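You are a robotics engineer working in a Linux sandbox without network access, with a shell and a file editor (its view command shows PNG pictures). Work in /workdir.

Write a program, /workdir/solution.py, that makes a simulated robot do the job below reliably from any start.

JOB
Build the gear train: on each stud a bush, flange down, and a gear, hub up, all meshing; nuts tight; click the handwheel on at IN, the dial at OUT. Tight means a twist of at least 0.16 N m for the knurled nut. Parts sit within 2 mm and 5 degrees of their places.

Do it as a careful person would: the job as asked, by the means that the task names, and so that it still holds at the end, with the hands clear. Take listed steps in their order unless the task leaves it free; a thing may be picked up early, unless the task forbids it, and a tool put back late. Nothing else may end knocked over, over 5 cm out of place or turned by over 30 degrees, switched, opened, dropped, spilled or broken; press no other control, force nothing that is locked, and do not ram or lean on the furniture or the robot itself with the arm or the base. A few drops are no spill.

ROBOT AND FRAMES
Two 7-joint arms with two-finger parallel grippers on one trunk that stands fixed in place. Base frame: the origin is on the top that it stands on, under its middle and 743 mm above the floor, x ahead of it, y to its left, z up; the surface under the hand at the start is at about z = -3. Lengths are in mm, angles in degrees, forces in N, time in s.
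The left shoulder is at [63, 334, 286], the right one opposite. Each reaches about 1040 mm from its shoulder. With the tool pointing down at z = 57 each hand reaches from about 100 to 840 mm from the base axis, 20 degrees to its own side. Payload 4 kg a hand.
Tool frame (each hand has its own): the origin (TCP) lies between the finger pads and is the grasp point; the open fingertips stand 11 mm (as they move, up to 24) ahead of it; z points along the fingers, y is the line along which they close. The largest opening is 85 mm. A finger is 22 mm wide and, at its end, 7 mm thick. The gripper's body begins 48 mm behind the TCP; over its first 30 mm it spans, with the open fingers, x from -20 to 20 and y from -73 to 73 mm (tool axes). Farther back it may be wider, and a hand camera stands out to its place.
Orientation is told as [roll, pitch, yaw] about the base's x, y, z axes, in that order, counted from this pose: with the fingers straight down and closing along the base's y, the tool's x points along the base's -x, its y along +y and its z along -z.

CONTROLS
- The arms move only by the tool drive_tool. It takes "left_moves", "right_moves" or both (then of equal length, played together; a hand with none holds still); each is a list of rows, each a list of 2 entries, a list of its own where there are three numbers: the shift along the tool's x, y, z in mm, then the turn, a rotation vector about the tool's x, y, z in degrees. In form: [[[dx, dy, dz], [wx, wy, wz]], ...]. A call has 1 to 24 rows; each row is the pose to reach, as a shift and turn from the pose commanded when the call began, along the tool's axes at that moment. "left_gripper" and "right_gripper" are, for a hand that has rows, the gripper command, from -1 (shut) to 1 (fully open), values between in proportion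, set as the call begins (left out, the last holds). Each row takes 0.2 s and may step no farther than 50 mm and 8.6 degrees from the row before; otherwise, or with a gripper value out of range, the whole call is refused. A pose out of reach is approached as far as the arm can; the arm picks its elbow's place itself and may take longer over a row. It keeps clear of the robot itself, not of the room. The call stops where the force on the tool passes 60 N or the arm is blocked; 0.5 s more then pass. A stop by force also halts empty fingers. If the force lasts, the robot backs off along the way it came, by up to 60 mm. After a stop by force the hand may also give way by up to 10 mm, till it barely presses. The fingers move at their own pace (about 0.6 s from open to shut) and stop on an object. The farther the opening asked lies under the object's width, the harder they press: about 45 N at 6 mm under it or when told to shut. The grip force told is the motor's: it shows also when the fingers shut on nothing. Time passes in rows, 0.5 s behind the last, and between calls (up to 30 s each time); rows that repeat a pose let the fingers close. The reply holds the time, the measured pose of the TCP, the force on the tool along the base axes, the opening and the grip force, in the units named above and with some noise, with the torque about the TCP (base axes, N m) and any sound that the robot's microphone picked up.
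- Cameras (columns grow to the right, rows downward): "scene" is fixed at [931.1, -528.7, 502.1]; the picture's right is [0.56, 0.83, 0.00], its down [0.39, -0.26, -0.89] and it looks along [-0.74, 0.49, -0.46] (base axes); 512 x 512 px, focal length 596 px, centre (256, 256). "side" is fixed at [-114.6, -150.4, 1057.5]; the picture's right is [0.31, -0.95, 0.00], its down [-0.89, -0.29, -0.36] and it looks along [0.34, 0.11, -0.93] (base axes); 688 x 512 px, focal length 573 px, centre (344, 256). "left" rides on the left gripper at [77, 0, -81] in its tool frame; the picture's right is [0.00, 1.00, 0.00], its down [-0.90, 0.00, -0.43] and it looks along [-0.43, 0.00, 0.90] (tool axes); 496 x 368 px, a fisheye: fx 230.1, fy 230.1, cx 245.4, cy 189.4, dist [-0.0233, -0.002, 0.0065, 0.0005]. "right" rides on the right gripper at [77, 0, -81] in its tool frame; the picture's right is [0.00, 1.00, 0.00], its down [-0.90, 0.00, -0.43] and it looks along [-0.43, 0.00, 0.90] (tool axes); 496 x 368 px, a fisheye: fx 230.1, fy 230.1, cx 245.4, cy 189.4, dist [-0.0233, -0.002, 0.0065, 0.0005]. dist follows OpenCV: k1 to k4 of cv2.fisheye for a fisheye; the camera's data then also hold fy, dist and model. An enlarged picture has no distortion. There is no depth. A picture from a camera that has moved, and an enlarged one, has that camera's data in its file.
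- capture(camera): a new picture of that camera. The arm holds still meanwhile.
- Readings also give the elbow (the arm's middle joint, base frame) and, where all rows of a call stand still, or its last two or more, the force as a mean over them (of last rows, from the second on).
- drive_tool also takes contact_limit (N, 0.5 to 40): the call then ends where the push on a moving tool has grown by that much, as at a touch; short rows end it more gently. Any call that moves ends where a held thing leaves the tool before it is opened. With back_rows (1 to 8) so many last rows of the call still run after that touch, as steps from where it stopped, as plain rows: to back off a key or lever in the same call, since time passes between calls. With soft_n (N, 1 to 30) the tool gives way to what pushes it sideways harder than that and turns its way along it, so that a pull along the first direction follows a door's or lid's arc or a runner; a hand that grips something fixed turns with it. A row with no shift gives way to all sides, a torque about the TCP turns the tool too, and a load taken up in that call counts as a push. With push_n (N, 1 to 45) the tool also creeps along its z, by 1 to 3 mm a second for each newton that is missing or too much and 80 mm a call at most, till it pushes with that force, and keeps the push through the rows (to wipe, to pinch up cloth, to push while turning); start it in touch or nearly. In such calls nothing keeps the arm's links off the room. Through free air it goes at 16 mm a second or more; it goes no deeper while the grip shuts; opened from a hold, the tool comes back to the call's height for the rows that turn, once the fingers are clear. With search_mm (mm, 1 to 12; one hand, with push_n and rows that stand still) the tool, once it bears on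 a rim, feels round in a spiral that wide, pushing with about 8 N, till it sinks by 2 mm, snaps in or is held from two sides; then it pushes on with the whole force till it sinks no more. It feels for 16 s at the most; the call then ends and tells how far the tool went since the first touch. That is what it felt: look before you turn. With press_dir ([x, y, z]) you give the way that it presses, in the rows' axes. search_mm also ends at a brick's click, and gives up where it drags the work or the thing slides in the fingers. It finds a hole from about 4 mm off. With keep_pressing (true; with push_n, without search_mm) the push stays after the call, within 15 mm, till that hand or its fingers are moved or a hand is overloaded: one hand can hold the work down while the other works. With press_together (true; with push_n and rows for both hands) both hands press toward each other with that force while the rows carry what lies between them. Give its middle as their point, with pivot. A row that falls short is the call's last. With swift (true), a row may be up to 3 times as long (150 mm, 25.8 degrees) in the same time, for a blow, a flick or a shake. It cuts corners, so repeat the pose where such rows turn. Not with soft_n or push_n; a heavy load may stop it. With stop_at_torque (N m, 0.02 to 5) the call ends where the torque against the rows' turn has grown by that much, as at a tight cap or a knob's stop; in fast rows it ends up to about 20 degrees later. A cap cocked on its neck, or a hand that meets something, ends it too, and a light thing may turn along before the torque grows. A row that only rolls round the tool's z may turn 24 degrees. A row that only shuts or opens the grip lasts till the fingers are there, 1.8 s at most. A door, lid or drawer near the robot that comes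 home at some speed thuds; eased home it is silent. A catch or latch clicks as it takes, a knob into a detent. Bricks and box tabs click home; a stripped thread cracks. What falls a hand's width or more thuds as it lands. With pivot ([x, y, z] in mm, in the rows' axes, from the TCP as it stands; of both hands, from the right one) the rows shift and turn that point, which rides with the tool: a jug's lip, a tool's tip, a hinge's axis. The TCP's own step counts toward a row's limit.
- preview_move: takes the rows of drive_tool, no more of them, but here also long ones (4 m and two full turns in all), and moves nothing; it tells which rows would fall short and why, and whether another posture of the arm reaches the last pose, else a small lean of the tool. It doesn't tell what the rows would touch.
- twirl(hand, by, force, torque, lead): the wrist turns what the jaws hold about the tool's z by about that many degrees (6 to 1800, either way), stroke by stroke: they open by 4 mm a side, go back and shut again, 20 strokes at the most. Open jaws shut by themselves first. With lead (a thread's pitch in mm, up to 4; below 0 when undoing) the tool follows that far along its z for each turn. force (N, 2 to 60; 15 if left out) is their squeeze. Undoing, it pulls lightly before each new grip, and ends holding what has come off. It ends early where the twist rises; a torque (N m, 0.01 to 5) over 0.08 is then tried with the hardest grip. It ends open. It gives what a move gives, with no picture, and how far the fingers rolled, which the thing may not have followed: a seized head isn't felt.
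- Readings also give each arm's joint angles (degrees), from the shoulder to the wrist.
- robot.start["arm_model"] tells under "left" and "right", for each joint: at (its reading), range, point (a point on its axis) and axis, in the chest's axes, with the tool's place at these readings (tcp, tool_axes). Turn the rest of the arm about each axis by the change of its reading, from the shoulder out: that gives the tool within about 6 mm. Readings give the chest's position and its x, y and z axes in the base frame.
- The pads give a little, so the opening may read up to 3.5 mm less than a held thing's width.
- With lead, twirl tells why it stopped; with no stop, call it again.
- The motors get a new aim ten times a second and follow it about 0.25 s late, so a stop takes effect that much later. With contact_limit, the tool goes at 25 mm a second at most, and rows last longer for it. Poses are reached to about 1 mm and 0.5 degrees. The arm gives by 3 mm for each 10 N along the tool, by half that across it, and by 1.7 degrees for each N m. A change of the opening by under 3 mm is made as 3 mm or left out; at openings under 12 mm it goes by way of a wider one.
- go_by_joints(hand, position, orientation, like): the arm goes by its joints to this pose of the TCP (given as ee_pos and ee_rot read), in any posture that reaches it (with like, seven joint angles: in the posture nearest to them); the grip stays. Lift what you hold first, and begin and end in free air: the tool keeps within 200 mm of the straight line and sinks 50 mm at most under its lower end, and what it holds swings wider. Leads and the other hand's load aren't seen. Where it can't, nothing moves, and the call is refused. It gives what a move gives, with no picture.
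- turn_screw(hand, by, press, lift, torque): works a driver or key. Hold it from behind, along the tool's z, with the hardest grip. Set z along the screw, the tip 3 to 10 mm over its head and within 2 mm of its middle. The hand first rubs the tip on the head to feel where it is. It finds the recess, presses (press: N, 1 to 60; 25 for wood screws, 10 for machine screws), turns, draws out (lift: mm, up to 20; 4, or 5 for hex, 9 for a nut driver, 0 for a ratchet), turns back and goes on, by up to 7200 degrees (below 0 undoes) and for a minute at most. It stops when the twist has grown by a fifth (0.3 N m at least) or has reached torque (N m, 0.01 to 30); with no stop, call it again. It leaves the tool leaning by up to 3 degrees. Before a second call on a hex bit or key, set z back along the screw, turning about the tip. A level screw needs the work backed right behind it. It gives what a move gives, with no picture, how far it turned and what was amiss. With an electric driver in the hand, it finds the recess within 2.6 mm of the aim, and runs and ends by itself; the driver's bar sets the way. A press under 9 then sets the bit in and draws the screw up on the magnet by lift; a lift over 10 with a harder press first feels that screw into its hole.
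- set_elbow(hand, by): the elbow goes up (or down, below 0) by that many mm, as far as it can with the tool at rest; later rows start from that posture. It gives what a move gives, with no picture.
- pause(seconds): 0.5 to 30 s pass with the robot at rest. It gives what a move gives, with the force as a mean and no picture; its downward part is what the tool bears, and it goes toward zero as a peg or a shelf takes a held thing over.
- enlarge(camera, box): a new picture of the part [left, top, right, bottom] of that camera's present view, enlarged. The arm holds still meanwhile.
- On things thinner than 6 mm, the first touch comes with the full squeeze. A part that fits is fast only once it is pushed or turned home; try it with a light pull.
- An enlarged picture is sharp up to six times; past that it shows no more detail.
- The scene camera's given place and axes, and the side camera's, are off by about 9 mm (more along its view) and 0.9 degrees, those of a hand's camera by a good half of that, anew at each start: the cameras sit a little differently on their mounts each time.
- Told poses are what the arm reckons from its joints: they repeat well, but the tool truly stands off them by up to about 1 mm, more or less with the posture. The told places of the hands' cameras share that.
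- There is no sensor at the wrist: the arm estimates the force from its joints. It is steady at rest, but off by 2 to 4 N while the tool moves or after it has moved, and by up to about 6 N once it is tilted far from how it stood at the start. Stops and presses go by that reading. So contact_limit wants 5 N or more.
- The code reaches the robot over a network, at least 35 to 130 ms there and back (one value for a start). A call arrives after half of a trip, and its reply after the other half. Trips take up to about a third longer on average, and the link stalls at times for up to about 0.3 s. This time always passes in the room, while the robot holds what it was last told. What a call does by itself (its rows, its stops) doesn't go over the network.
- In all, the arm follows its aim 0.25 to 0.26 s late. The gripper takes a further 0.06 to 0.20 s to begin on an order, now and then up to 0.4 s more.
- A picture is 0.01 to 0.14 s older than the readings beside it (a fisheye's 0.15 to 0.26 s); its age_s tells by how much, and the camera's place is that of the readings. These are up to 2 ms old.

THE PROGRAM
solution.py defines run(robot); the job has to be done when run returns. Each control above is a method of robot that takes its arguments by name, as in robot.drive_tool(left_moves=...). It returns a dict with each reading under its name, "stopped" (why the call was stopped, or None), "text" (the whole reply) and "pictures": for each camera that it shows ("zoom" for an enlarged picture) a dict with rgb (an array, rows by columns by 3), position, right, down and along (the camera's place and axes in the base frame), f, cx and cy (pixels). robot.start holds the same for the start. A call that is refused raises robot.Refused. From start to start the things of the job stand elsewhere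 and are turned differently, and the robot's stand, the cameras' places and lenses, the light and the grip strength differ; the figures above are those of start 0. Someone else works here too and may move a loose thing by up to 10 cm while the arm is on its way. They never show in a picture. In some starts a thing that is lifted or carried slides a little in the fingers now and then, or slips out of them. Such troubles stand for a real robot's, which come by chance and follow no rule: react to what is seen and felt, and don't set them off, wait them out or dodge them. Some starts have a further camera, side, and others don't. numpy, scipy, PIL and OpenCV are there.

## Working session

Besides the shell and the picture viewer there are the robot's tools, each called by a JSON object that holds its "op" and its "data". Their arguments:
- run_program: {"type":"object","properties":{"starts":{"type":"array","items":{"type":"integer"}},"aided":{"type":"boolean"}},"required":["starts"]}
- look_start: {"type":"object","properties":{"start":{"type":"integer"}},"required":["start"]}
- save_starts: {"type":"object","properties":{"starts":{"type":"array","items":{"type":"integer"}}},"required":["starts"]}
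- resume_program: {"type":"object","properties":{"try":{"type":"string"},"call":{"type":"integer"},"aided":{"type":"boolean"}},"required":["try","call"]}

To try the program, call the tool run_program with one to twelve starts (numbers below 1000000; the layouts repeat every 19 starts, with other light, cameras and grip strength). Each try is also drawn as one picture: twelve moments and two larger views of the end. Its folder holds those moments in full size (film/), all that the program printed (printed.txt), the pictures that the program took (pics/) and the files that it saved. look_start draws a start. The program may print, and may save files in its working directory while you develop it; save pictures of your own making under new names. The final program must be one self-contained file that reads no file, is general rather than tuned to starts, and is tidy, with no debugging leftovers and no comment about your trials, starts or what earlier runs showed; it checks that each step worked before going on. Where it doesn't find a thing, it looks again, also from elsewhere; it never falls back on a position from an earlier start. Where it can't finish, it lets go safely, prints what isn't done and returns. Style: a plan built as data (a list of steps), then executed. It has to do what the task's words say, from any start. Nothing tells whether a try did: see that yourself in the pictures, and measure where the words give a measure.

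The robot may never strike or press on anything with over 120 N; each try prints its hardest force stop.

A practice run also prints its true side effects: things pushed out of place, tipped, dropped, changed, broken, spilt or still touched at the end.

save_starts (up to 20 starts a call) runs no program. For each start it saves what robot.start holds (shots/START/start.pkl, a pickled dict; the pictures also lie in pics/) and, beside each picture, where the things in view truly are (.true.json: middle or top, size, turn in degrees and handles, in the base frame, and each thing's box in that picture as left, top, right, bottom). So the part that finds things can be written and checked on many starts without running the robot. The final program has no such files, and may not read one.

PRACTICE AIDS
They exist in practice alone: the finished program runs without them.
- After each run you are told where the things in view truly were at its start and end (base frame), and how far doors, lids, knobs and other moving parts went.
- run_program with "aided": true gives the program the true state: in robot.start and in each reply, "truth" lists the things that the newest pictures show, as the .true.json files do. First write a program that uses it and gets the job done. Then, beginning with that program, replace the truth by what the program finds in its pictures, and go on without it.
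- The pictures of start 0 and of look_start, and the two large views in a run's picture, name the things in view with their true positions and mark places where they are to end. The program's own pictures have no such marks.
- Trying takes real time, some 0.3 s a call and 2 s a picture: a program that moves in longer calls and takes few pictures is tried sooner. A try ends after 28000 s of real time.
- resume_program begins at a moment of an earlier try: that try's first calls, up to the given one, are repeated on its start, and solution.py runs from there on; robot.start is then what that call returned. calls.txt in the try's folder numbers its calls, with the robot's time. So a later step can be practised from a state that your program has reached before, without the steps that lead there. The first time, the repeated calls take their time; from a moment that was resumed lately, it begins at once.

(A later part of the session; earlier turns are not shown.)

```bash
cd /workdir && cat x_mount.py 2>/dev/null || cat src/x_mount.py; cat build.sh; cat mkfinal.py; cat ed.py; cat t_replay.py; ls runs | tail -20
```

```text
PLAN = PLAN[:4]
_view_init = View.__init__
def _shaken(self, picture, mount=None):
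    _view_init(self, picture, None)
    if self.told[0][2] < 1000 and (picture.get("model") == "fisheye" or "cx" in picture and not _D.get("first")):
        self.remount(_D["extra"]); self.told = self.place, self.axes
    self.remount(np.zeros(6) if mount is None else mount)
View.__init__ = _shaken
_cell_init = Cell.__init__
def _cell(self, robot):
    e = np.random.default_rng(int(abs(robot.start["left_ee_pos"][0]) * 10)).normal(0, 1, 6)
    _D["extra"] = e / np.sqrt(np.mean(e ** 2)) * 1.5 * [3.5, 3.5, 7, .4, .4, .4]; _D["first"] = True; note("extra", _D["extra"])
    _cell_init(self, robot)
Cell.__init__ = _cell
def _find(cell):
    find_board(cell); _D["first"] = False
PLAN[0].action = _find
#!/bin/bash
cd /workdir/src
cat a_head.py a2_parts.py b_arm.py c_room.py d_view.py e_board.py f_fit.py g_cell.py h_see.py i_work.py j_plan.py "$@" y_dev.py > ../solution.py
cp ../solution.py ../lib_t.py
import re,ast,sys
s=''.join(open('src/'+f).read() for f in 'a_head.py a2_parts.py b_arm.py c_room.py d_view.py e_board.py f_fit.py g_cell.py h_see.py i_work.py j_plan.py'.split())
s='\n'.join(l for l in s.split('\n') if not re.match(r'\s*(note\(|keep\(|checkpoint\(|_D\b)',l))
s=s.replace('resumed(cell, PLAN)','PLAN'); s=re.sub(r'\n{4,}','\n\n\n',s).rstrip()+'\n'
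open('solution.py','w').write(s)
t=ast.parse(s)
for i,l in enumerate(s.split('\n'),1):
    if len(l)>110: print(i,len(l),l)
loads={n.id for n in ast.walk(t) if isinstance(n,ast.Name) and isinstance(n.ctx,ast.Load)}|{n.attr for n in ast.walk(t) if isinstance(n,ast.Attribute) and isinstance(n.ctx,ast.Load)}
import builtins
stores={n.id for n in ast.walk(t) if isinstance(n,ast.Name) and isinstance(n.ctx,ast.Store)}|{n.name for n in ast.walk(t) if isinstance(n,(ast.FunctionDef,ast.ClassDef,ast.ExceptHandler))}|{n.arg for n in ast.walk(t) if isinstance(n,ast.arg)}|{(a.asname or a.name) for n in ast.walk(t) if isinstance(n,(ast.Import,ast.ImportFrom)) for a in n.names}
print('unused',stores-loads); print('undefined',{n.id for n in ast.walk(t) if isinstance(n,ast.Name)}-stores-set(dir(builtins)))
for f in ast.walk(t):
    if isinstance(f,ast.FunctionDef):
        N=[n for n in ast.walk(f) if isinstance(n,ast.Name)]
        u=({n.id for n in N if isinstance(n.ctx,ast.Store)}|{a.arg for a in f.args.args})-{n.id for n in N if isinstance(n.ctx,ast.Load)}-{'_','self'}
        if u: print(f.name,u)
print(s.count('\n'),'lines')
def edit(p,*pairs):
    p='/workdir/src/'+p; s=open(p).read()
    for a,b in pairs:
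        assert a in s,(p,a)
        s=s.replace(a,b)
    open(p,'w').write(s)
import sys,time,pickle
from zooms import *
import lib_t
from lib_t import *
from dry import Fake
LOG=[]
lib_t.note=lambda *a:LOG.append(a)
def groups(run):
    F=sorted(glob.glob(f'{run}/pics/*zoom.png'),key=lambda f:int(f.split('/')[-1].split('_')[0]))[:100]; G=[];last=None
    for f in F:
        p=np.array(json.load(open(f[:-4]+'.json'))['position'])
        if last is None or np.abs(p-last).max()>3 or len(G[-1])>=(6 if len(G) in (1,8) else 5): G.append([])
        G[-1].append(f); last=p
    G=G[:14]; G.insert(8,G[7][1:]); G.insert(1,G[0][1:]); return G
def replay(run,extra=0,seed=0):
    r=Fake(0); r.start=dict(r.start,pictures={f.split('_')[-1][:-4]:pic(f) for f in glob.glob(f'{run}/pics/000_*.png')})
    cell=Cell(r); cell.hidden=lambda v,p,*a,**k:np.zeros(np.shape(p)[:-1],bool); find_board(cell)
    G=groups(run); rng=np.random.default_rng(seed); S={}
    def face(cell,hand,*a):
        S['P']=[pic(f) for f in G.pop(0)]
        for d in S['P']:
            v=View(d,S['e']); d.update(position=v.place,right=v.axes[:,0],down=v.axes[:,1],along=v.axes[:,2])
        return v.axes
    def off(d,hand,top):
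        v=View(d,hand.mount); return np.linalg.norm(v.pixels(top)-v.size/2)/magnification(v,top)
    lib_t.face_board=face
    out=[]
    for side,hand in enumerate(cell.hands):
        S['e']=extra*rng.normal(0,[3,3,6,.4,.4,.4])
        class Lens:
            def shows(s,tops,b):
                from scipy.optimize import linear_sum_assignment as lsa
                key=(run,side,len(G))
                if key not in A: A[key]=lsa(np.array([[off(d,hand,t)**2 for t in tops] for d in S['P']]))[1]
                S['P']=[S['P'][i] for i in np.argsort(A[key])]
                return np.isin(range(5),A[key])
        hand.outlook=lambda *a:Lens()
        hand.close_up=lambda *a:View(S['P'].pop(0),hand.mount)
        try: measure_studs(cell,side); ok=1
        except Trouble as e: ok=str(e)
        l=LOG[-1]; out.append((ok,l[1][:2].round(1),l[3].round(1),l[6],l[7],l[8]))
    return cell,out
A={}
if __name__=='__main__':
    for run in sys.argv[1:]:
        c0,o=replay(run); print(run[5:],*o[0][:5],'|',*o[1],flush=True)
        for seed in (1,):
            try:
                c,o=replay(run,1.0,seed+hash(run)%1000); print('      stress',[(a[0],a[4]) for a in o],[None if h.studs is None else np.abs(h.studs-g.studs).max().round(2) for h,g in zip(c.hands,c0.hands)],flush=True)
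            except Exception as e: print('   exc',repr(e))
038_start214
038_start215
038_start216
038_start217
038_start218
038_start219
038_start220
038_start221
038_start222
038_start223
039_start219
040_start220
041_start100
041_start106
041_start110
041_start205
041_start209
041_start217
041_start219
041_start222
```

```bash
cd /workdir && cat src/a_head.py src/a2_parts.py src/d_view.py src/e_board.py src/j_plan.py; cat runs/041_start106/log.txt | cut -c1-260
```

```text
"""Builds the gear train: bushes, gears, knurled nuts, handwheel and dial.

The steps are listed in PLAN, at the end of this file. The robot finds the board, measures the studs
with each hand's camera and chooses the gears by the studs' spacing. It then fetches one part after
another, feels it onto its stud, drives it home and looks at it. A step that did not work is tried
again; a part that has moved or fallen is looked for and stood up.

Lengths are in mm, angles in degrees, places in the base frame unless told otherwise.
"""
import contextlib
import itertools
from dataclasses import dataclass, field, replace
from operator import itemgetter

import cv2
import numpy as np
from scipy import ndimage
from scipy.optimize import least_squares
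from scipy.spatial.transform import Rotation

UP = np.array([0.0, 0.0, 1.0])
POINTING_DOWN = np.diag([-1.0, 1.0, -1.0])


class Trouble(Exception):
    """A step did not work out this time."""


class Hopeless(Trouble):
    """Another attempt would not help."""


class Dropped(Trouble):
    """The held part has left the fingers."""

    def __init__(self, part):
        super().__init__(f"the {part.shape.name} is not in the fingers any more")
        self.part = part


# ---------------------------------------------------------------- geometry

def unit(v):
    return v / (np.linalg.norm(v, axis=-1, keepdims=True) + 1e-12)


def turn(vector):
    return Rotation.from_rotvec(vector, degrees=True).as_matrix()


def turn_vector(matrix):
    return Rotation.from_matrix(matrix).as_rotvec(degrees=True)


def righting(axis):
    """The least turn that makes an axis point up."""
    hinge = np.cross(axis, UP)
    return turn(unit(hinge + [1e-7, 0, 0]) * np.degrees(np.arctan2(np.linalg.norm(hinge), axis[2])))


def apply(matrices, vectors):
    return (matrices @ np.asarray(vectors, float)[..., None])[..., 0]


def tool_axes(yaw, lean=0.0):
    """Tool axes for a yaw, and a lean about the closing line that lifts the camera's side."""
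    yaw, lean = np.broadcast_arrays(np.asarray(yaw, float), np.asarray(lean, float))
    return turn(yaw[..., None] * UP) @ turn(lean[..., None] * [0, 1, 0]) @ POINTING_DOWN


def heading(angle):
    angle = np.radians(angle)
    return np.stack([np.cos(angle), np.sin(angle), np.zeros_like(angle)], -1)


def bearing(v):
    return np.degrees(np.arctan2(v[..., 1], v[..., 0]))


def apart(a, b):
    """Distance as seen from above."""
    return np.linalg.norm(np.asarray(a)[..., :2] - np.asarray(b)[..., :2], axis=-1)


def combinations(*choices):
    """Every combination of the choices, as one flat array for each of them."""
    return [grid.ravel() for grid in np.meshgrid(*choices, indexing="ij")]


# ---------------------------------------------------------------- the kit

@dataclass(frozen=True)
class Shape:
    """A round part, measured along its axis from its foot. Levels are heights over the plate."""
    name: str
    height: float
    rings: tuple                # (radius, height) of the circular edges that show from above
    drums: tuple                # (radius, from, to) of its smooth cylinders; the first is the one to grip
    tiers: tuple = ()           # (radius, from, to) of all its cylinders, roughly
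    bores: tuple = ()           # (radius, height) of the circles on its flat faces
    tints: tuple = ((-0.08, 0.14), (-0.06, 0.26))   # ranges of red over green and of green over blue
    grip_height: float = 0.0    # the fingertips stay this far above the foot
    caught: float = 0.0         # with its foot under this level, it has passed the rim it goes over
    home: float = 0.0           # the level of its foot in the finished train
    teeth: int = 0

    @property
    def width(self):
        return 2 * self.drums[0][0]

    @property
    def radius(self):
        return max(self.tiers + self.drums)[0]

    @property
    def middle(self):
        return self.tiers[-1][2] / 2

    def depth(self, upness):
        """How far it reaches under its foot, given the upward part of its axis."""
        slant = np.sqrt(max(1 - upness ** 2, 0))
        return max(radius * slant - end * upness for radius, *ends in self.tiers for end in ends)

    def all_round(self):
        """A rougher model that holds from every side."""
        rims = tuple((radius, end) for radius, *ends in self.tiers for end in ends)
        return replace(self, rings=self.bores + rims, drums=self.tiers)


# With teeth of module 2, a gear's pitch radius equals their number. All have the same hub.
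GEARS = [Shape(f"{name} gear", 21, rings=((7.45, 20.4), (12.1, 19.8), (11.2, 21)), drums=((12.1, 9, 19.8),),
               tiers=((teeth + 2, 0, 9), (12.1, 9, 21)),
               bores=((7.45, 0), (7.45, 21), (teeth - 2.8, 0), (teeth - 2.8, 9)),
               tints=((-0.03, 0.33), (0.25, 1)), grip_height=10.5, caught=22, home=2.8, teeth=teeth)
         for name, teeth in zip(("smallest", "small", "medium", "large", "largest"), range(16, 33, 4))]
BUSH = Shape("bush", 24.5, rings=((4.3, 24), (6.2, 24.5), (7, 23.2), (10.4, 2.8)),
             drums=((7, 3, 23.2), (10.4, 0, 2.8)), tiers=((10.4, 0, 2.8), (7, 2.8, 24.3)),
             bores=((4.3, 0), (4.3, 24.3)), tints=((0.18, 0.6), (0.19, 0.65)),
             grip_height=8, caught=18, home=0)
NUT = Shape("nut", 16, rings=((4.4, 15.7), (11.1, 16), (11.5, 0.8)), drums=((11.5, 0.8, 15),),
            tiers=((9.6, 0, 3.3), (11.4, 3.3, 16)), bores=((4.4, 0), (4.4, 16)),
            grip_height=4, caught=34, home=24.5)
HANDWHEEL = Shape("handwheel", 43, rings=((24.9, 17.8), (23, 19.8), (24.9, 10.5)),
                  drums=((24.9, 10.5, 17.8), (15, 0, 10.5)), tiers=((15, 0, 10), (24.6, 10, 19.5)),
                  bores=((12.3, 0),), tints=((0.27, 0.7), (0, 0.3)), grip_height=5, caught=21.5, home=18.2)
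DIAL = Shape("dial", 20, rings=((20.2, 20), (22, 18.6), (22, 8.5)), drums=((22, 8.5, 18.6), (15, 0, 8.5)),
             tiers=((15, 0, 8.5), (22, 8.5, 19.5)), bores=((12.3, 0), (20.2, 20)),
             grip_height=5, caught=21.5, home=18.2)
KIT = [BUSH] * 5 + GEARS + [NUT] * 3 + [HANDWHEEL, DIAL]
KNOB, KNOB_CIRCLE = Shape("knob", 43, rings=((2.5, 43), (5, 40)), drums=((5, 28, 40),)), 19
THINNEST = 9        # fingers that shut farther than this hold no part
WHEEL_FACE = 20     # height of the flat top of the handwheel and of the dial
THREAD_PITCH = 1.25
TIGHT, NUT_TORQUE = 0.16, 0.25      # N m: the least that a nut has to bear, and what it is spun down to

PLATE_HALF, PLINTH_HALF, PLATE_HEIGHT = np.array([130, 55]), np.array([144, 69]), 24.0
LABELS = [((-90, -43), (16, 10)), ((0, -47), (41, 6)), ((91, -43), (22, 10))]
PLAIN_STUD = Shape("stud", 24, rings=((2.9, 24), (4, 22.4)), drums=((4, 18, 22.4),))
THREADED_STUD = Shape("stud", 36.6, rings=((3.1, 36.6), (4, 34.9)), drums=((4, 28, 34.9),))
STUDS = [PLAIN_STUD] + [THREADED_STUD] * 3 + [PLAIN_STUD]    # from IN to OUT
BENCH_HALF = np.array([636, 395])


# ---------------------------------------------------------------- pictures

class View:
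    """A picture and its camera. The mount is a shift and a turn that correct the told place."""

    def __init__(self, picture, mount=None):
        self.rgb = np.asarray(picture["rgb"], np.float32)
        self.size = np.array(self.rgb.shape[1::-1])
        self.f = np.array([picture["f"], picture.get("fy", picture["f"])])
        self.centre = np.array([picture["cx"], picture["cy"]])
        self.lens = np.r_[1, picture["dist"]][::-1] if picture.get("model") == "fisheye" else None
        told = np.column_stack([picture["right"], picture["down"], picture["along"]])
        self.told = np.array(picture["position"], float), Rotation.from_matrix(told).as_matrix()
        self.remount(np.zeros(6) if mount is None else mount)

    def remount(self, mount):
        self.place = self.told[0] + self.told[1] @ mount[:3]
        self.axes = self.told[1] @ turn(mount[3:6])
        return self

    def pixels(self, points):
        local = (np.asarray(points, float) - self.place) @ self.axes
        if self.lens is None:
            return self.centre + self.f * local[..., :2] / np.maximum(local[..., 2:], 1e-3)
        angle = np.arctan2(np.hypot(local[..., :1], local[..., 1:2]), local[..., 2:])
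        return self.centre + self.f * unit(local[..., :2]) * angle * np.polyval(self.lens, angle ** 2)

    def shows(self, points, border=0):
        pixels = self.pixels(points)
        inside = ((pixels >= border) & (pixels < self.size - 1 - border)).all(-1)
        return inside & (unit(points - self.place) @ self.axes[:, 2] > 0.5)

    def colours(self, points):
        return sample(self.rgb, self.pixels(points))


def sample(image, pixels):
    """The image's values at an array of pixel places."""
    flat = np.asarray(pixels, np.float32).reshape(-1, np.atleast_2d(pixels).shape[-2], 2)
    values = cv2.remap(image, flat, None, cv2.INTER_LINEAR, borderMode=cv2.BORDER_REPLICATE)
    return values.reshape(pixels.shape[:-1] + image.shape[2:])


def level_grid(centre, reach, step):
    """Points on a level square about the centre; x grows along a row, y along a column."""
    line = np.arange(-round(reach / step), round(reach / step) + 1) * step
    x, y = np.meshgrid(line, line)
    return np.asarray(centre, float) + np.dstack([x, y, np.zeros_like(x)])


def tint(rgb, a, b):
    """How much colour channel a outweighs channel b, from -1 to 1."""
    return (rgb[..., a] - rgb[..., b]) / (rgb[..., a] + rgb[..., b] + 10)


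def peak(values):
    return np.unravel_index(np.argmax(values), values.shape)


# ---------------------------------------------------------------- finding the board

def board_pattern(yaw, step):
    """How green and how bright the board is, seen from above, with IN to OUT along the yaw."""
    xy = (level_grid([0, 0, 0], 185, step) @ turn(yaw * UP))[..., :2]
    plate, plinth, around = ((np.abs(xy) < half).all(-1)
                             for half in (PLATE_HALF, PLINTH_HALF, PLINTH_HALF + 20))
    labels = np.any([(np.abs(xy - middle) < half).all(-1) for middle, half in LABELS], 0)
    green = np.select([labels, plate, plinth, around], [0, 1, -1, -0.7])
    bright = 4 * (labels - plate * labels.sum() / plate.sum())
    return np.float32(np.dstack([green, bright]) / np.abs(green).sum())


def board_scores(view, grid, seen, yaws):
    """How well the board fits the picture for each yaw and each point of the grid."""
    rgb = view.colours(grid)
    green, light = tint(rgb, 1, 0), np.log(rgb.sum(-1) + 10)
    lit = seen & (light >= np.percentile(light[seen], 60))
    marks = np.dstack([np.tanh((green - np.median(green[lit]) - 0.09) / 0.04),
                       np.clip(2 * (light - np.median(light[lit])) + 0.7, -1, 1)])
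    marks = np.float32(marks * seen[..., None])
    step = apart(grid[0, 0], grid[0, 1])
    return np.array([sum(cv2.filter2D(marks[..., i], -1, pattern[..., i], borderType=cv2.BORDER_CONSTANT)
                         for i in range(2)) for pattern in (board_pattern(yaw, step) for yaw in yaws)])


# ---------------------------------------------------------------- the plan

@dataclass
class Step:
    what: str
    action: callable
    arguments: tuple = ()
    attempts: int = 10


PLAN = [
    Step("find the board", find_board, attempts=4),
    Step("measure the studs with the left hand", measure_studs, (0,), attempts=4),
    Step("measure the studs with the right hand", measure_studs, (1,), attempts=4),
    Step("choose a gear for each stud", choose_gears, attempts=1),
    Step("look for the parts", survey),
    *(Step(f"bush on stud {stud + 1}", fit, (BUSH, stud, seat_bush)) for stud in range(5)),
    *(Step(f"gear in mesh on stud {stud + 1}", fit, (None, stud, mesh_gear)) for stud in range(5)),
    *(Step(f"nut tight on stud {stud + 1}", fit, (NUT, stud, tighten_nut)) for stud in (1, 2, 3)),
    Step("handwheel clicked on at IN", fit, (HANDWHEEL, 0, click_on)),
    Step("dial clicked on at OUT", fit, (DIAL, 4, click_on)),
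]
WIND_UP = Step("empty the hands", empty_hands, attempts=4)


def carry_out(cell, step):
    """Tries a step till it has worked or its attempts are used up."""
    for cell.attempt in range(step.attempts):
        try:
            for hand in cell.hands:
                hand.withdraw()
            checkpoint(cell, step)
            step.action(cell, *step.arguments)
            return True
        except (Trouble, cell.robot.Refused, ValueError, IndexError) as trouble:
            print(f"{step.what}: {trouble}")
            note("TROUBLE", step.what, trouble)
            if isinstance(trouble, Dropped):
                note("dropped at", trouble.part.foot, cell.on_bench(trouble.part.foot))
                cell.expect_below(trouble.part)
            if isinstance(trouble, Hopeless):
                break
    return False


def run(robot):
    cell = Cell(robot)
    left = list(itertools.dropwhile(lambda step: carry_out(cell, step), resumed(cell, PLAN)))
    carry_out(cell, WIND_UP)
    print("Not done: " + "; ".join(step.what for step in left) if left else "The gear train is built.")
[0 0s] extra [10.56  1.67 -1.54  0.41  0.52  0.47]
[0 0s] ===== find the board
[4 0s] ===== measure the studs with the left hand
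[12 7s] stance 5 5 5 [-0.04 -0.09  0.11  0.01 -0.01 -0.  ]
[19 12s] stance 10 10 10 [-3.75  3.56 -5.03 -0.45 -0.49 -0.06]
[26 21s] stance 15 15 15 [-10.6    1.35   4.97  -0.58  -0.63  -0.32]
[36 33s] stance 20 20 20 [-10.41   1.12   5.71  -0.68  -0.66  -0.35]
[46 50s] stance 25 25 25 [-10.32   1.44   5.36  -0.61  -0.68  -0.32]
[53 56s] stance 30 30 30 [-10.58   1.44   4.44  -0.63  -0.67  -0.25]
[61 68s] stance 35 35 35 [-10.5    1.14   4.89  -0.67  -0.68  -0.14]
[68 71s] stance 40 40 40 [-10.48   1.15   4.94  -0.67  -0.69  -0.13]
[68 71s] calibrated [ 5.12 38.33 38.56] left [-10.47   1.14   4.92  -0.67  -0.69  -0.13] [306.7    7.25  14.1  346.95  25.64  14.1  388.63   1.07  14.1  434.2   26.9   14.1  486.22   5.29  14.1 ] [44.25 48.38 52.39 56.33] 40 40 None
[68 71s] ===== measure the studs with the right hand
[72 87s] STRAY left [115.    1.5 -20.5 122.1  -1.   63.6 -69.9] [150.    0.    0.  120.    0.   60.  -74.2] [121.5   0.7 -28.5 119.4   0.3  59.9 -74.4]
[81 92s] stance 5 4 4 [-2.35 -0.68 -0.08  0.06 -0.21 -0.  ]
[88 99s] stance 10 9 8 [-0.62 -3.9  16.32  0.35 -0.2  -0.54]
[95 110s] stance 15 10 9 [  5.47 -11.75   0.66   0.45  -0.68  -1.  ]
[109 128s] stance 20 13 9 [ 5.18 -5.22  2.54  1.78 -0.72 -3.08]
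[109 128s] no path left [ 15.5  25.1   0.8  89.9  -0.3  65.1 -74.2] [165.    0.    0.  120.    0.   60.  -74.2]
[117 137s] stance 25 15 10 [ 5.57 -5.61  3.44  1.72 -0.85 -3.45]
[124 146s] stance 30 20 12 [  2.46 -26.03  23.57  -3.49  -0.57  -7.34]
[131 151s] stance 35 25 11 [  0.56 -22.82  13.57  -2.27   0.14  -4.62]
[140 160s] stance 40 30 13 [  0.9  -11.24   6.84   0.18   0.21  -4.6 ]
[140 160s] calibrated [0.37 4.19 4.5 ] right [-8.35 -7.12  3.33 -0.11  1.05 -3.39] [322.73   7.07  28.22 361.09  27.13  28.22 403.27   5.49  28.22 446.74  33.61  28.22 499.76  15.13  28.22] [43.29 47.41 51.77 56.15] 40 15 [16.03  9.84 14.12]
[140 160s] TROUBLE measure the studs with the right hand the studs were not seen well enough
[140 160s] ===== measure the studs with the right hand
[148 169s] stance 5 5 5 [-2.59 -0.49 -0.07  0.04 -0.23  0.  ]
[155 175s] stance 10 10 9 [-3.16 -1.54 12.13 -0.49  0.08 -0.49]
[162 184s] stance 15 12 10 [ 9.7   3.69 29.74 -0.89 -1.83 -1.07]
[172 193s] stance 20 15 10 [10.34  4.87 23.67 -0.65 -1.86 -0.3 ]
[188 234s] stance 25 17 11 [13.94 10.92 22.69  0.36 -2.89  5.45]
[197 242s] stance 30 20 8 [ 9.7   7.46 38.35  0.41 -2.1   2.78]
[205 253s] stance 35 21 10 [ 2.73  9.29 26.85  0.98  0.61  3.9 ]
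[212 262s] stance 40 24 10 [ 2.36  9.41 26.83  1.01  0.7   3.79]
[212 262s] calibrated [0.37 5.62 5.86] right [ 0.87  5.11 44.48 -0.14 -0.2  -0.28] [339.84  -2.69  33.4  373.57  13.16  33.4  408.18  -7.28  33.4  445.65  14.13  33.4  484.19  -3.13  33.4 ] [37.27 40.19 43.15 42.22] 40 10 [33.15 12.77 19.31]
[212 262s] TROUBLE measure the studs with the right hand the studs were not seen well enough
[212 262s] ===== measure the studs with the right hand
[220 280s] stance 5 3 3 [-0.7   0.27 -0.63 -0.02 -0.06  0.02]
[227 286s] stance 10 7 7 [-5.   -2.54  0.73 -0.2  -0.67  0.11]
[234 295s] stance 15 12 11 [-17.68  -3.4   10.89   0.34  -0.62  -0.34]
[247 319s] stance 20 17 16 [-19.09  -5.21  15.43  -0.19  -0.11  -0.51]
[258 335s] stance 25 22 21 [-18.61  -5.77  15.14  -0.29  -0.27  -0.43]
[266 345s] stance 30 27 26 [-17.59  -5.97  16.84  -0.34  -0.53  -0.38]
[273 350s] stance 35 32 31 [-17.58  -5.76  16.86  -0.28  -0.53  -0.36]
[280 354s] stance 40 37 36 [-17.46  -5.72  16.88  -0.28  -0.56  -0.36]
[280 354s] calibrated [ 5.03 33.87 34.6 ] right [-17.56  -5.73  16.99  -0.29  -0.54  -0.35] [305.35   7.3   13.7  387.44   1.24  13.7  387.45   1.23  13.7  433.06  27.    13.7  485.04   5.67  13.7 ] [82.31  0.01 52.39 56.19] 40 40 [40.49 24.4   0.39]
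[280 354s] ===== choose a gear for each stud
[280 354s] TROUBLE choose a gear for each stud no order of the gears fits the studs
[280 354s] ===== empty the hands
[280 354s] real time 338.84
```

```bash
cd /workdir && cat src/g_cell.py; sed -n 1,120p src/f_fit.py
```

```text
# ---------------------------------------------------------------- the robot in its room

@dataclass(eq=False)
class Part:
    shape: Shape
    foot: np.ndarray
    axis: np.ndarray = field(default_factory=UP.copy)
    mark: np.ndarray = field(default_factory=lambda: np.zeros(3))   # toward a tooth or the knob
    stud: int = None                                                # where it is fitted

    def carried(self, place, axes):
        return Part(self.shape, place + axes @ self.foot, axes @ self.axis, axes @ self.mark)

    def upright(self):
        return self.axis[2] > 0.99

    def middle(self):
        return self.foot + self.axis * self.shape.middle

    def bottom(self):
        return self.foot[2] - self.shape.depth(self.axis[2])

    def solids(self):
        shape = self.shape
        if not self.upright():
            size = np.hypot(shape.radius, shape.height / 2)
            return [Solid(self.middle(), (size,) * 3, size)]
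        tiers = [(shape.width / 2, shape.height), (shape.radius, shape.drums[0][1])]
        return [Solid(self.foot + UP * top / 2, (r, r, top / 2), r) for r, top in tiers]


@dataclass
class Way:
    """A way in for one hand: tool poses and postures, from free air to the work."""
    cost: float
    hand: "Hand"
    opening: float
    places: np.ndarray
    axes: np.ndarray
    postures: np.ndarray


class Hand:
    """One arm with its gripper and camera."""

    def __init__(self, name, robot, readings):
        self.name, self.robot, self.readings = name, robot, readings
        self.arm = Arm(name, readings["arm_model"][name], readings["chest position"])
        self.aim = self.pose()
        self.lens = View(readings["pictures"][name])
        self.eye = self.aim[1].T @ (self.lens.place - self.aim[0]), self.aim[1].T @ self.lens.axes
        self.mount = np.zeros(6)
        self.studs = None       # their feet, as this arm reckons places
        self.load = None        # the held part, in the tool frame
        self.way_out = []       # places that lead back to free air
        self.settled = True

    def reading(self, what):
        return np.array(self.readings[f"{self.name}_{what}"], float)

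    def joints(self):
        return self.reading("joint angles")

    def width(self):
        return float(self.reading("width"))

    def pose(self):
        axes = Rotation.from_euler("xyz", self.reading("ee_rot"), degrees=True).as_matrix()
        return self.reading("ee_pos"), axes @ POINTING_DOWN

    def held(self):
        return self.load.carried(*self.pose())

    def hold(self, part):
        place, axes = self.pose()
        self.load = part.carried(-place @ axes, axes.T)

    def level(self):
        """How high the held part's foot is above the plate."""
        return self.held().foot[2] - self.studs[0, 2]

    def spheres(self, q=None, opening=None):
        load = self.load and [np.r_[self.load.middle(), self.load.shape.radius + 2]]
        return self.arm.spheres(self.joints() if q is None else q, opening or self.width(), load)

    def act(self, control, **arguments):
        """Runs a control that moves the arm and notes where it has ended."""
        reply = getattr(self.robot, control)(**arguments)
        self.readings.update(reply)
        self.aim, self.settled = self.pose(), False
        if self.load and ("left the tool" in str(reply["stopped"]) or self.width() < THINNEST):
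            part, self.load = self.held(), None
            self.grip(part.shape.width + 12)
            raise Dropped(part)
        return reply

    def swing(self, q):
        """Goes by the joints, and tells whether they have ended about as asked."""
        (place,), (axes,) = self.arm.tool(q)
        angles = Rotation.from_matrix(axes @ POINTING_DOWN).as_euler("xyz", degrees=True)
        reply = self.act("go_by_joints", hand=self.name, position=place.tolist(),
                         orientation=angles.tolist(), like=q.tolist())
        if reply["stopped"]:
            raise Trouble(reply["stopped"])
        self.aim = place, axes
        return np.abs(self.joints() - q).max() < 20

    def rows(self, place, axes, step):
        shift, twist = (place - self.aim[0]) @ self.aim[1], turn_vector(self.aim[1].T @ axes)
        count = min(int(max(np.linalg.norm(shift) / step, np.linalg.norm(twist) / 7)) + 1, 24)
        return [[(shift * k / count).tolist(), (twist * k / count).tolist()] for k in range(1, count + 1)]

    def glide(self, place, axes=None, step=25, opening=None, **manner):
        """Moves the tool in a straight line."""
        start, axes = self.aim[0], self.aim[1] if axes is None else axes
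        manner[f"{self.name}_moves"] = self.rows(place, axes, step)
        if opening is not None:
            manner[f"{self.name}_gripper"] = float(np.clip(opening / 42.5 - 1, -1, 1))
        reply = self.act("drive_tool", **manner)
        if not reply["stopped"] and "push_n" not in manner:
            self.aim = place, axes
        elif "on the row's line" in str(reply["stopped"]):
            line = unit(place - start)
            self.aim = start + line * (line @ (self.aim[0] - start)), axes
        return reply

    def can_glide(self, places, axes):
        rows = [self.rows(place, turned, np.inf)[-1] for place, turned in zip(places, axes)]
        return "fall short" not in self.robot.preview_move(**{f"{self.name}_moves": rows})["text"]

    def grip(self, opening):
        return self.glide(self.aim[0], opening=opening)

    def withdraw(self):
        while self.way_out:
            self.glide(self.way_out.pop(0))

    def settle(self):
        if not self.settled:
            self.readings.update(self.robot.pause(seconds=0.5))
            self.settled = True

    def outlook(self, place, axes):
        """The camera as it stands with the tool at this pose."""
        self.lens.told = place + axes @ self.eye[0], axes @ self.eye[1]
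        return self.lens.remount(self.mount)

    def look(self):
        self.settle()
        return View(self.robot.capture(camera=self.name)["pictures"][self.name], self.mount)

    def close_up(self, place, reach):
        """An enlarged picture of what lies within the reach of a place."""
        self.settle()
        lens = self.outlook(*self.pose())
        if not lens.shows(place):
            raise Trouble("the place to look at is out of the camera's view")
        half = int(np.clip(reach * lens.f[0] / np.linalg.norm(place - lens.place), 36, 180))
        u, v = np.clip(lens.pixels(place), half, lens.size - half).astype(int).tolist()
        reply = self.robot.enlarge(camera=self.name, box=[u - half, v - half, u + half, v + half])
        return View(reply["pictures"]["zoom"], self.mount)


class Cell:
    """What is known of the bench and the things on it, and safe travel among them."""

    CRUISE = 85     # on their travels the arms stay this far above the bench, plus a margin

    def __init__(self, robot):
        self.robot = robot
        readings = dict(robot.start)
        self.hands = [Hand(name, robot, readings) for name in ("left", "right")]
        self.middle, self.yaw = None, None      # of the bench top, where the board is fixed
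        self.parts = []
        self.clutter = []                       # unknown things that were felt
        self.lost = None                        # a part that went missing, as last seen
        self.train = None                       # the gear for each stud
        self.attempt = 0                        # at the present step
        self.rng = np.random.default_rng(0)

    def whim(self, count):
        """Chance costs, so that another attempt goes about it in another way."""
        return self.rng.uniform(0, 25 * self.attempt, count)

    def fitted(self, shape, stud):
        return next((part for part in self.parts if part.shape is shape and part.stud == stud), None)

    def lose(self, part, why):
        """Gives up a part's known place, so that it is looked for; returns the trouble to raise."""
        self.parts, self.lost = [other for other in self.parts if other is not part], part
        return Trouble(f"the {part.shape.name} {why}")

    def expect_below(self, part):
        """Notes where a part that has left the fingers is to be looked for first."""
        spans = apart(self.hands[0].studs, part.foot)
        if spans.min() < 5 and part.foot[2] < self.middle[2] + PLATE_HEIGHT + 55:
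            self.parts.append(Part(part.shape, part.foot, stud=int(spans.argmin())))
        else:
            self.lost = part

    def other(self, hand):
        return self.hands[hand is self.hands[0]]

    def on_bench(self, points):
        """Places in the bench's frame: x from IN to OUT, y toward the wall behind it."""
        return (points - self.middle) @ turn(self.yaw * UP)

    def bench_solid(self, centre, half):
        axes = turn(self.yaw * UP)
        return Solid(self.middle + axes @ centre, half, 0, axes)

    def board(self):
        return self.bench_solid([0, 0, 0], np.r_[PLINTH_HALF, PLATE_HEIGHT])

    def gaps(self, hand, q, opening=None, things=None, alone=False):
        """The least gap to anything for each posture. Given the things on the bench to keep clear
        of, the hand may go low; if alone, the other arm is taken to make way."""
        centres, radii = hand.spheres(q, opening)
        others, other_radii = self.other(hand).spheres()
        if alone:
            others, other_radii = others[:, :COLUMN], other_radii[:COLUMN]
            others[..., :2] = others[0, 0, :2]
        wrist = len(ARM_SPHERES) - 1
        gaps = [sphere_gaps(centres[:, FOREARM:], radii[FOREARM:], centres[:, :COLUMN], radii[:COLUMN]),
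                sphere_gaps(centres[:, wrist:], radii[wrist:], centres[:, COLUMN:14], radii[COLUMN:14])]
        gaps.append(sphere_gaps(centres[:, COLUMN:], radii[COLUMN:], others, other_radii))
        centres, radii = centres[:, UPPER_ARM:], radii[UPPER_ARM:]
        local = self.on_bench(centres)
        room = [BENCH_HALF[1] + 30 - local[..., 1], BENCH_HALF[0] + 110 + local[..., 0],
                self.bench_solid([1250, 0, 0], (500, 600, 250)).distance(centres)]
        room += [solid.distance(centres) for solid in TRUNK]
        gaps.append((np.min(room, 0) - radii).min(1))
        heights = local[..., 2] - radii
        if things is None:
            return np.min(gaps + [heights.min(1) - self.CRUISE], 0)
        low = slice(wrist - UPPER_ARM, -1 if hand.load else None)
        gaps += [heights[:, :low.start].min(1) - 45, (heights + 50 * (radii < 15))[:, low].min(1)]
        gaps += [2 * (solid.distance(centres[:, low]) - radii[low]).min(1) for solid in things]
        return np.min(gaps, 0)

    def things_near(self, places, skip=()):
        parts = [part for part in self.parts if part not in skip and apart(part.foot, places).min() < 260]
        return [self.board()] + [solid for part in parts for solid in part.solids()]

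    def ways(self, hand, places, axes, costs, opening=None, things=None):
        """The clear ones among candidate rows of tool poses, each in its best postures."""
        axes = np.broadcast_to(axes if axes.ndim == 4 else axes[:, None], places.shape + (3,))
        q, index = hand.arm.postures(places[:, -1], axes[:, -1])
        if not len(q):
            return []
        postures, gaps = np.zeros((len(q), 0, 7)), np.full(len(q), 60.0)
        for k in reversed(range(places.shape[1])):
            q, good = hand.arm.follow(q, places[index, k], axes[index, k])
            gaps = np.minimum(gaps, self.gaps(hand, q, opening, things if k else None, alone=True))
            keep = good & (gaps > 2)
            if not keep.any():
                return []
            q, index, gaps = q[keep], index[keep], gaps[keep]
            postures = np.concatenate([q[:, None], postures[keep]], 1)
        costs = (np.broadcast_to(costs, len(places))[index] + 900 / (gaps + 3)
                 + 300 / hand.arm.slack(postures).min(1) + 15 * (hand.arm.droop(q) / DROOP) ** 3
                 + np.linalg.norm(q - hand.joints(), axis=1) / 10)
        return [Way(costs[i], hand, opening, places[index[i]], axes[index[i]], postures[i])
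                for i in np.argsort(costs)[:60]]

    def hidden(self, view, points, hand=None, q=None, margin=0.0):
        """Which points the robot hides from a camera, with one arm in posture q if given."""
        bodies = [each.spheres(q if each is hand else None) for each in self.hands]
        centres = np.vstack([body[0][0] for body in bodies] + [MAST_SPHERES[:, :3]]) - view.place
        radii = np.concatenate([body[1] for body in bodies] + [MAST_SPHERES[:, 3]])
        ranges = np.linalg.norm(centres, axis=1)
        ahead = ranges > radii + margin + 8
        along = unit(points - view.place) @ centres[ahead].T
        reach = np.linalg.norm(points - view.place, axis=-1, keepdims=True)
        nearest = np.clip(along, 0, reach)
        misses = ranges[ahead] ** 2 - 2 * nearest * along + nearest ** 2
        return (misses < (radii + margin)[ahead] ** 2).any(-1)

    def travel(self, hand, goal):
        """Takes the arm to a posture, if there is a path. If the arm leaves it, a new one is sought."""
        with contextlib.suppress(self.robot.Refused):
            for _ in range(3):
                path = find_path(hand.arm, hand.joints(), goal, lambda q: self.gaps(hand, q), self.rng)
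                if path is None:
                    note("no path", hand.name, hand.joints(), goal)
                    break
                for q in (q for a, b in itertools.pairwise(path) for q in gentle_legs(hand.arm, a, b)):
                    if not hand.swing(q):
                        break
                if np.linalg.norm(hand.spheres()[0] - hand.spheres(goal)[0], axis=-1).max() < 45:
                    return True
        return False

    def make_room(self, hand, postures, wanted=70):
        """Parks the other arm if it stands too near these postures or the path to them."""
        idle = self.other(hand)
        path = between(hand.joints(), postures[0], 15)

        def room(q, postures):
            centres, radii = hand.spheres(postures)
            return sphere_gaps(*idle.spheres(q), np.vstack(centres), np.tile(radii, len(centres)))

        if room(idle.joints(), postures) > wanted and room(idle.joints(), path) > wanted / 2:
            return
        q = np.column_stack(combinations(np.arange(-165, 166, 15), [-25, 0, 25, 50], [0], [45, 90, 120],
                                         [0], [0], [idle.joints()[6]])).astype(float)
        q[:, 5] = np.minimum(180 - q[:, 1] - q[:, 3], 110)
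        q = q[self.gaps(idle, q) > 15]
        costs = (np.linalg.norm(q - idle.joints(), axis=1) / 5 + self.whim(len(q))
                 - np.interp(room(q, postures), [-100, 30, wanted, 250], [-2600, 0, 100, 200])
                 - np.minimum(room(q, path), 250) / 2
                 - np.minimum(apart(idle.arm.tool(q)[0], self.middle), 600) / 4)
        for _ in range(3):
            best = q[costs.argmin()]
            if self.travel(idle, best):
                return
            costs += 200 * (np.abs(q[:, 0] - best[0]) < 50)

    def enter(self, ways, what):
        """Travels to the start of the best way that the robot can follow, and returns it."""
        tried = []
        for way in sorted(ways, key=lambda way: way.cost):
            hand = way.hand
            if len(tried) == 8:
                break
            if any(old.hand is hand and np.abs(old.postures - way.postures).max() < 20 for old in tried):
                continue
            tried.append(way)
            self.make_room(hand, way.postures)
            if self.gaps(hand, way.postures, things=[]).min() < 0 or not self.travel(hand, way.postures[0]):
                continue
            if len(way.places) == 1 or hand.can_glide(way.places[1:], way.axes[1:]):
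                return way
        raise Trouble(f"no clear way to {what}")


# ---------------------------------------------------------------- fitting round shapes

def outline(shape, foot, axis, eye, count=72):
    """Points on the shape's edges that show from the eye, from its foot, and their directions."""
    sight = eye - foot
    across = unit(np.cross(axis, sight + [1e-3, 2e-3, 0]))
    angles = np.linspace(0, 2 * np.pi, count, endpoint=False)[:, None]
    spokes = np.cos(angles) * across + np.sin(angles) * np.cross(axis, across)
    points = [radius * spokes + height * axis for radius, height in shape.rings]
    directions = [np.cross(axis, spokes)] * len(points)
    slant = np.linalg.norm(np.cross(axis, unit(sight)))
    for (radius, low, high), side in itertools.product(shape.drums, (-1, 1)):
        heights = np.linspace(low, high, int((high - low) * slant * count / (6 * radius)) + 2)[1:-1]
        points.append(side * radius * across + heights[:, None] * axis)
        directions.append(np.tile(axis, (len(heights), 1)))
    points, directions = np.vstack(points), np.vstack(directions)
    rays = points[:, None] + unit(sight - points)[:, None] * np.geomspace(0.7, 45, 24)[:, None]
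    height, radial = rays @ axis, np.linalg.norm(np.cross(rays, axis), axis=-1)
    shown = np.ones(len(points), bool)
    for radius, low, high in shape.drums:
        shown &= ~((radial < radius - 0.02) & (height > low) & (height < high)).any(1)
    return points[shown], directions[shown]


def in_picture(view, points, directions):
    """Pixel places of edge points and the normals of the edges there."""
    pixels = view.pixels(points)
    along = unit(view.pixels(points + 0.1 * directions) - pixels)
    return pixels, along[:, ::-1] * [1, -1]


def magnification(view, place):
    """Pixels to the mm at a place, along the picture's less stretched direction."""
    across = unit(np.cross(place - view.place, view.axes[:, 2] + [1e-3, 0, 0]))
    return float(np.linalg.norm(view.pixels(place + across) - view.pixels(place)))


def slopes(view, blur):
    """Products of the colour gradients (xx, yy, xy); a step to twice the light gives about 0.5."""
    image = cv2.GaussianBlur(np.log(view.rgb + 25), (0, 0), blur)
    gx, gy = (cv2.Sobel(image, cv2.CV_32F, *order) * (2.5 * blur / 8) for order in ((1, 0), (0, 1)))
    return np.dstack([(gx * gx).mean(2), (gy * gy).mean(2), (gx * gy).mean(2)]).astype(np.float32)


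def across_edge(products, normals):
    x, y = normals[..., 0], normals[..., 1]
    return products[..., 0] * x * x + products[..., 1] * y * y + 2 * products[..., 2] * x * y


def agreement(products, normals):
    """1 where a clear edge runs as expected, -1 where it runs across, 0 where there is none."""
    total = products[..., 0] + products[..., 1]
    return (2 * across_edge(products, normals) - total) / (total + 0.07 ** 2)


def best_foot(view, shape, feet, axis=UP, blur=0.2):
    """The one among these feet at which the shape fits the picture best, and its score."""
    feet = feet.reshape(-1, 3)
    middle = feet.mean(0)
    products = slopes(view, max(1.0, blur * magnification(view, middle)))
    points, directions = outline(shape, middle, axis, view.place, 40)
    normals = in_picture(view, middle + points, directions)[1]
    scores = agreement(sample(products, view.pixels(feet[:, None] + points)), normals).mean(1)
    best = np.argmax(scores * view.shows(feet + points.mean(0)))
    return feet[best], float(scores[best])


def match(view, shape, foot, reach, axis=UP):
    """Fits the shape by a level shift within the reach."""
    step = max(0.3, 1 / magnification(view, foot), reach / 40)
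    return best_foot(view, shape, level_grid(foot, reach, step), axis, 0.8 * step)


def match_along(view, shape, foot, axis, low, high):
    """Fits the shape by a shift along its axis, with a little play across the line of sight."""
    along, aside = combinations(np.arange(low, high, 0.25), np.arange(-1.6, 1.7, 0.2))
    across = unit(np.cross(axis, view.place - foot))
    return best_foot(view, shape, foot + np.c_[along] * axis + np.c_[aside] * across, axis)


def refine(view, shape, foot, axis=UP, sink=0.01, tilt=0.01):
    """Pulls the outline onto the edges next to it; the foot's height and the axis may give by
    about sink and tilt. Returns foot, axis and the share of the outline that lies on edges."""
    scale = magnification(view, foot)
    products = slopes(view, max(1.0, 0.13 * scale))
    pivot = shape.rings[0][1] * axis
    spread = np.array([5, 5, sink, tilt, tilt, tilt])
    change = np.zeros(6)

    def moved(points, by):
        return foot + by[:3] + pivot + (points - pivot) @ turn(by[3:]).T

    points, directions = outline(shape, foot, axis, view.place)
    for reach in (0.8, 0.5, 0.35):
        pixels, normals = in_picture(view, moved(points, change), directions @ turn(change[3:]).T)
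        offsets = np.linspace(-1, 1, 41) * max(reach * scale, 2)
        strips = sample(products, pixels[:, None] + offsets[:, None] * normals[:, None])
        strength = ndimage.gaussian_filter1d(across_edge(strips, normals[:, None]), 2, axis=1)
        best = strength.argmax(1)
        trust = agreement(strips[np.arange(len(best)), best], normals).clip(0) * (best % 40 > 0)
        edges = pixels + offsets[best, None] * normals

        def misses(by):
            return np.sum((view.pixels(moved(points, by)) - edges) * normals, 1) / scale

        change = least_squares(lambda by: np.r_[trust * misses(by) / 0.12, np.tile(by / spread, 9) / 3],
                               change, loss="soft_l1", x_scale=np.minimum(spread, 1)).x
    share = np.mean((trust > 0.25) & (np.abs(misses(change)) < max(0.25, 1 / scale)))
    return moved(np.zeros(3), change), turn(change[3:]) @ axis, float(share)


# ---------------------------------------------------------------- fitting a part that lies anyhow

def coloured(rgb, shape):
    """Which of these colours a part of this shape can have."""
    tints = np.stack([tint(rgb, 0, 1), tint(rgb, 1, 2)], -1)
    low, high = np.transpose(shape.tints)
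    return np.float32(((tints > low) & (tints < high)).all(-1))
```

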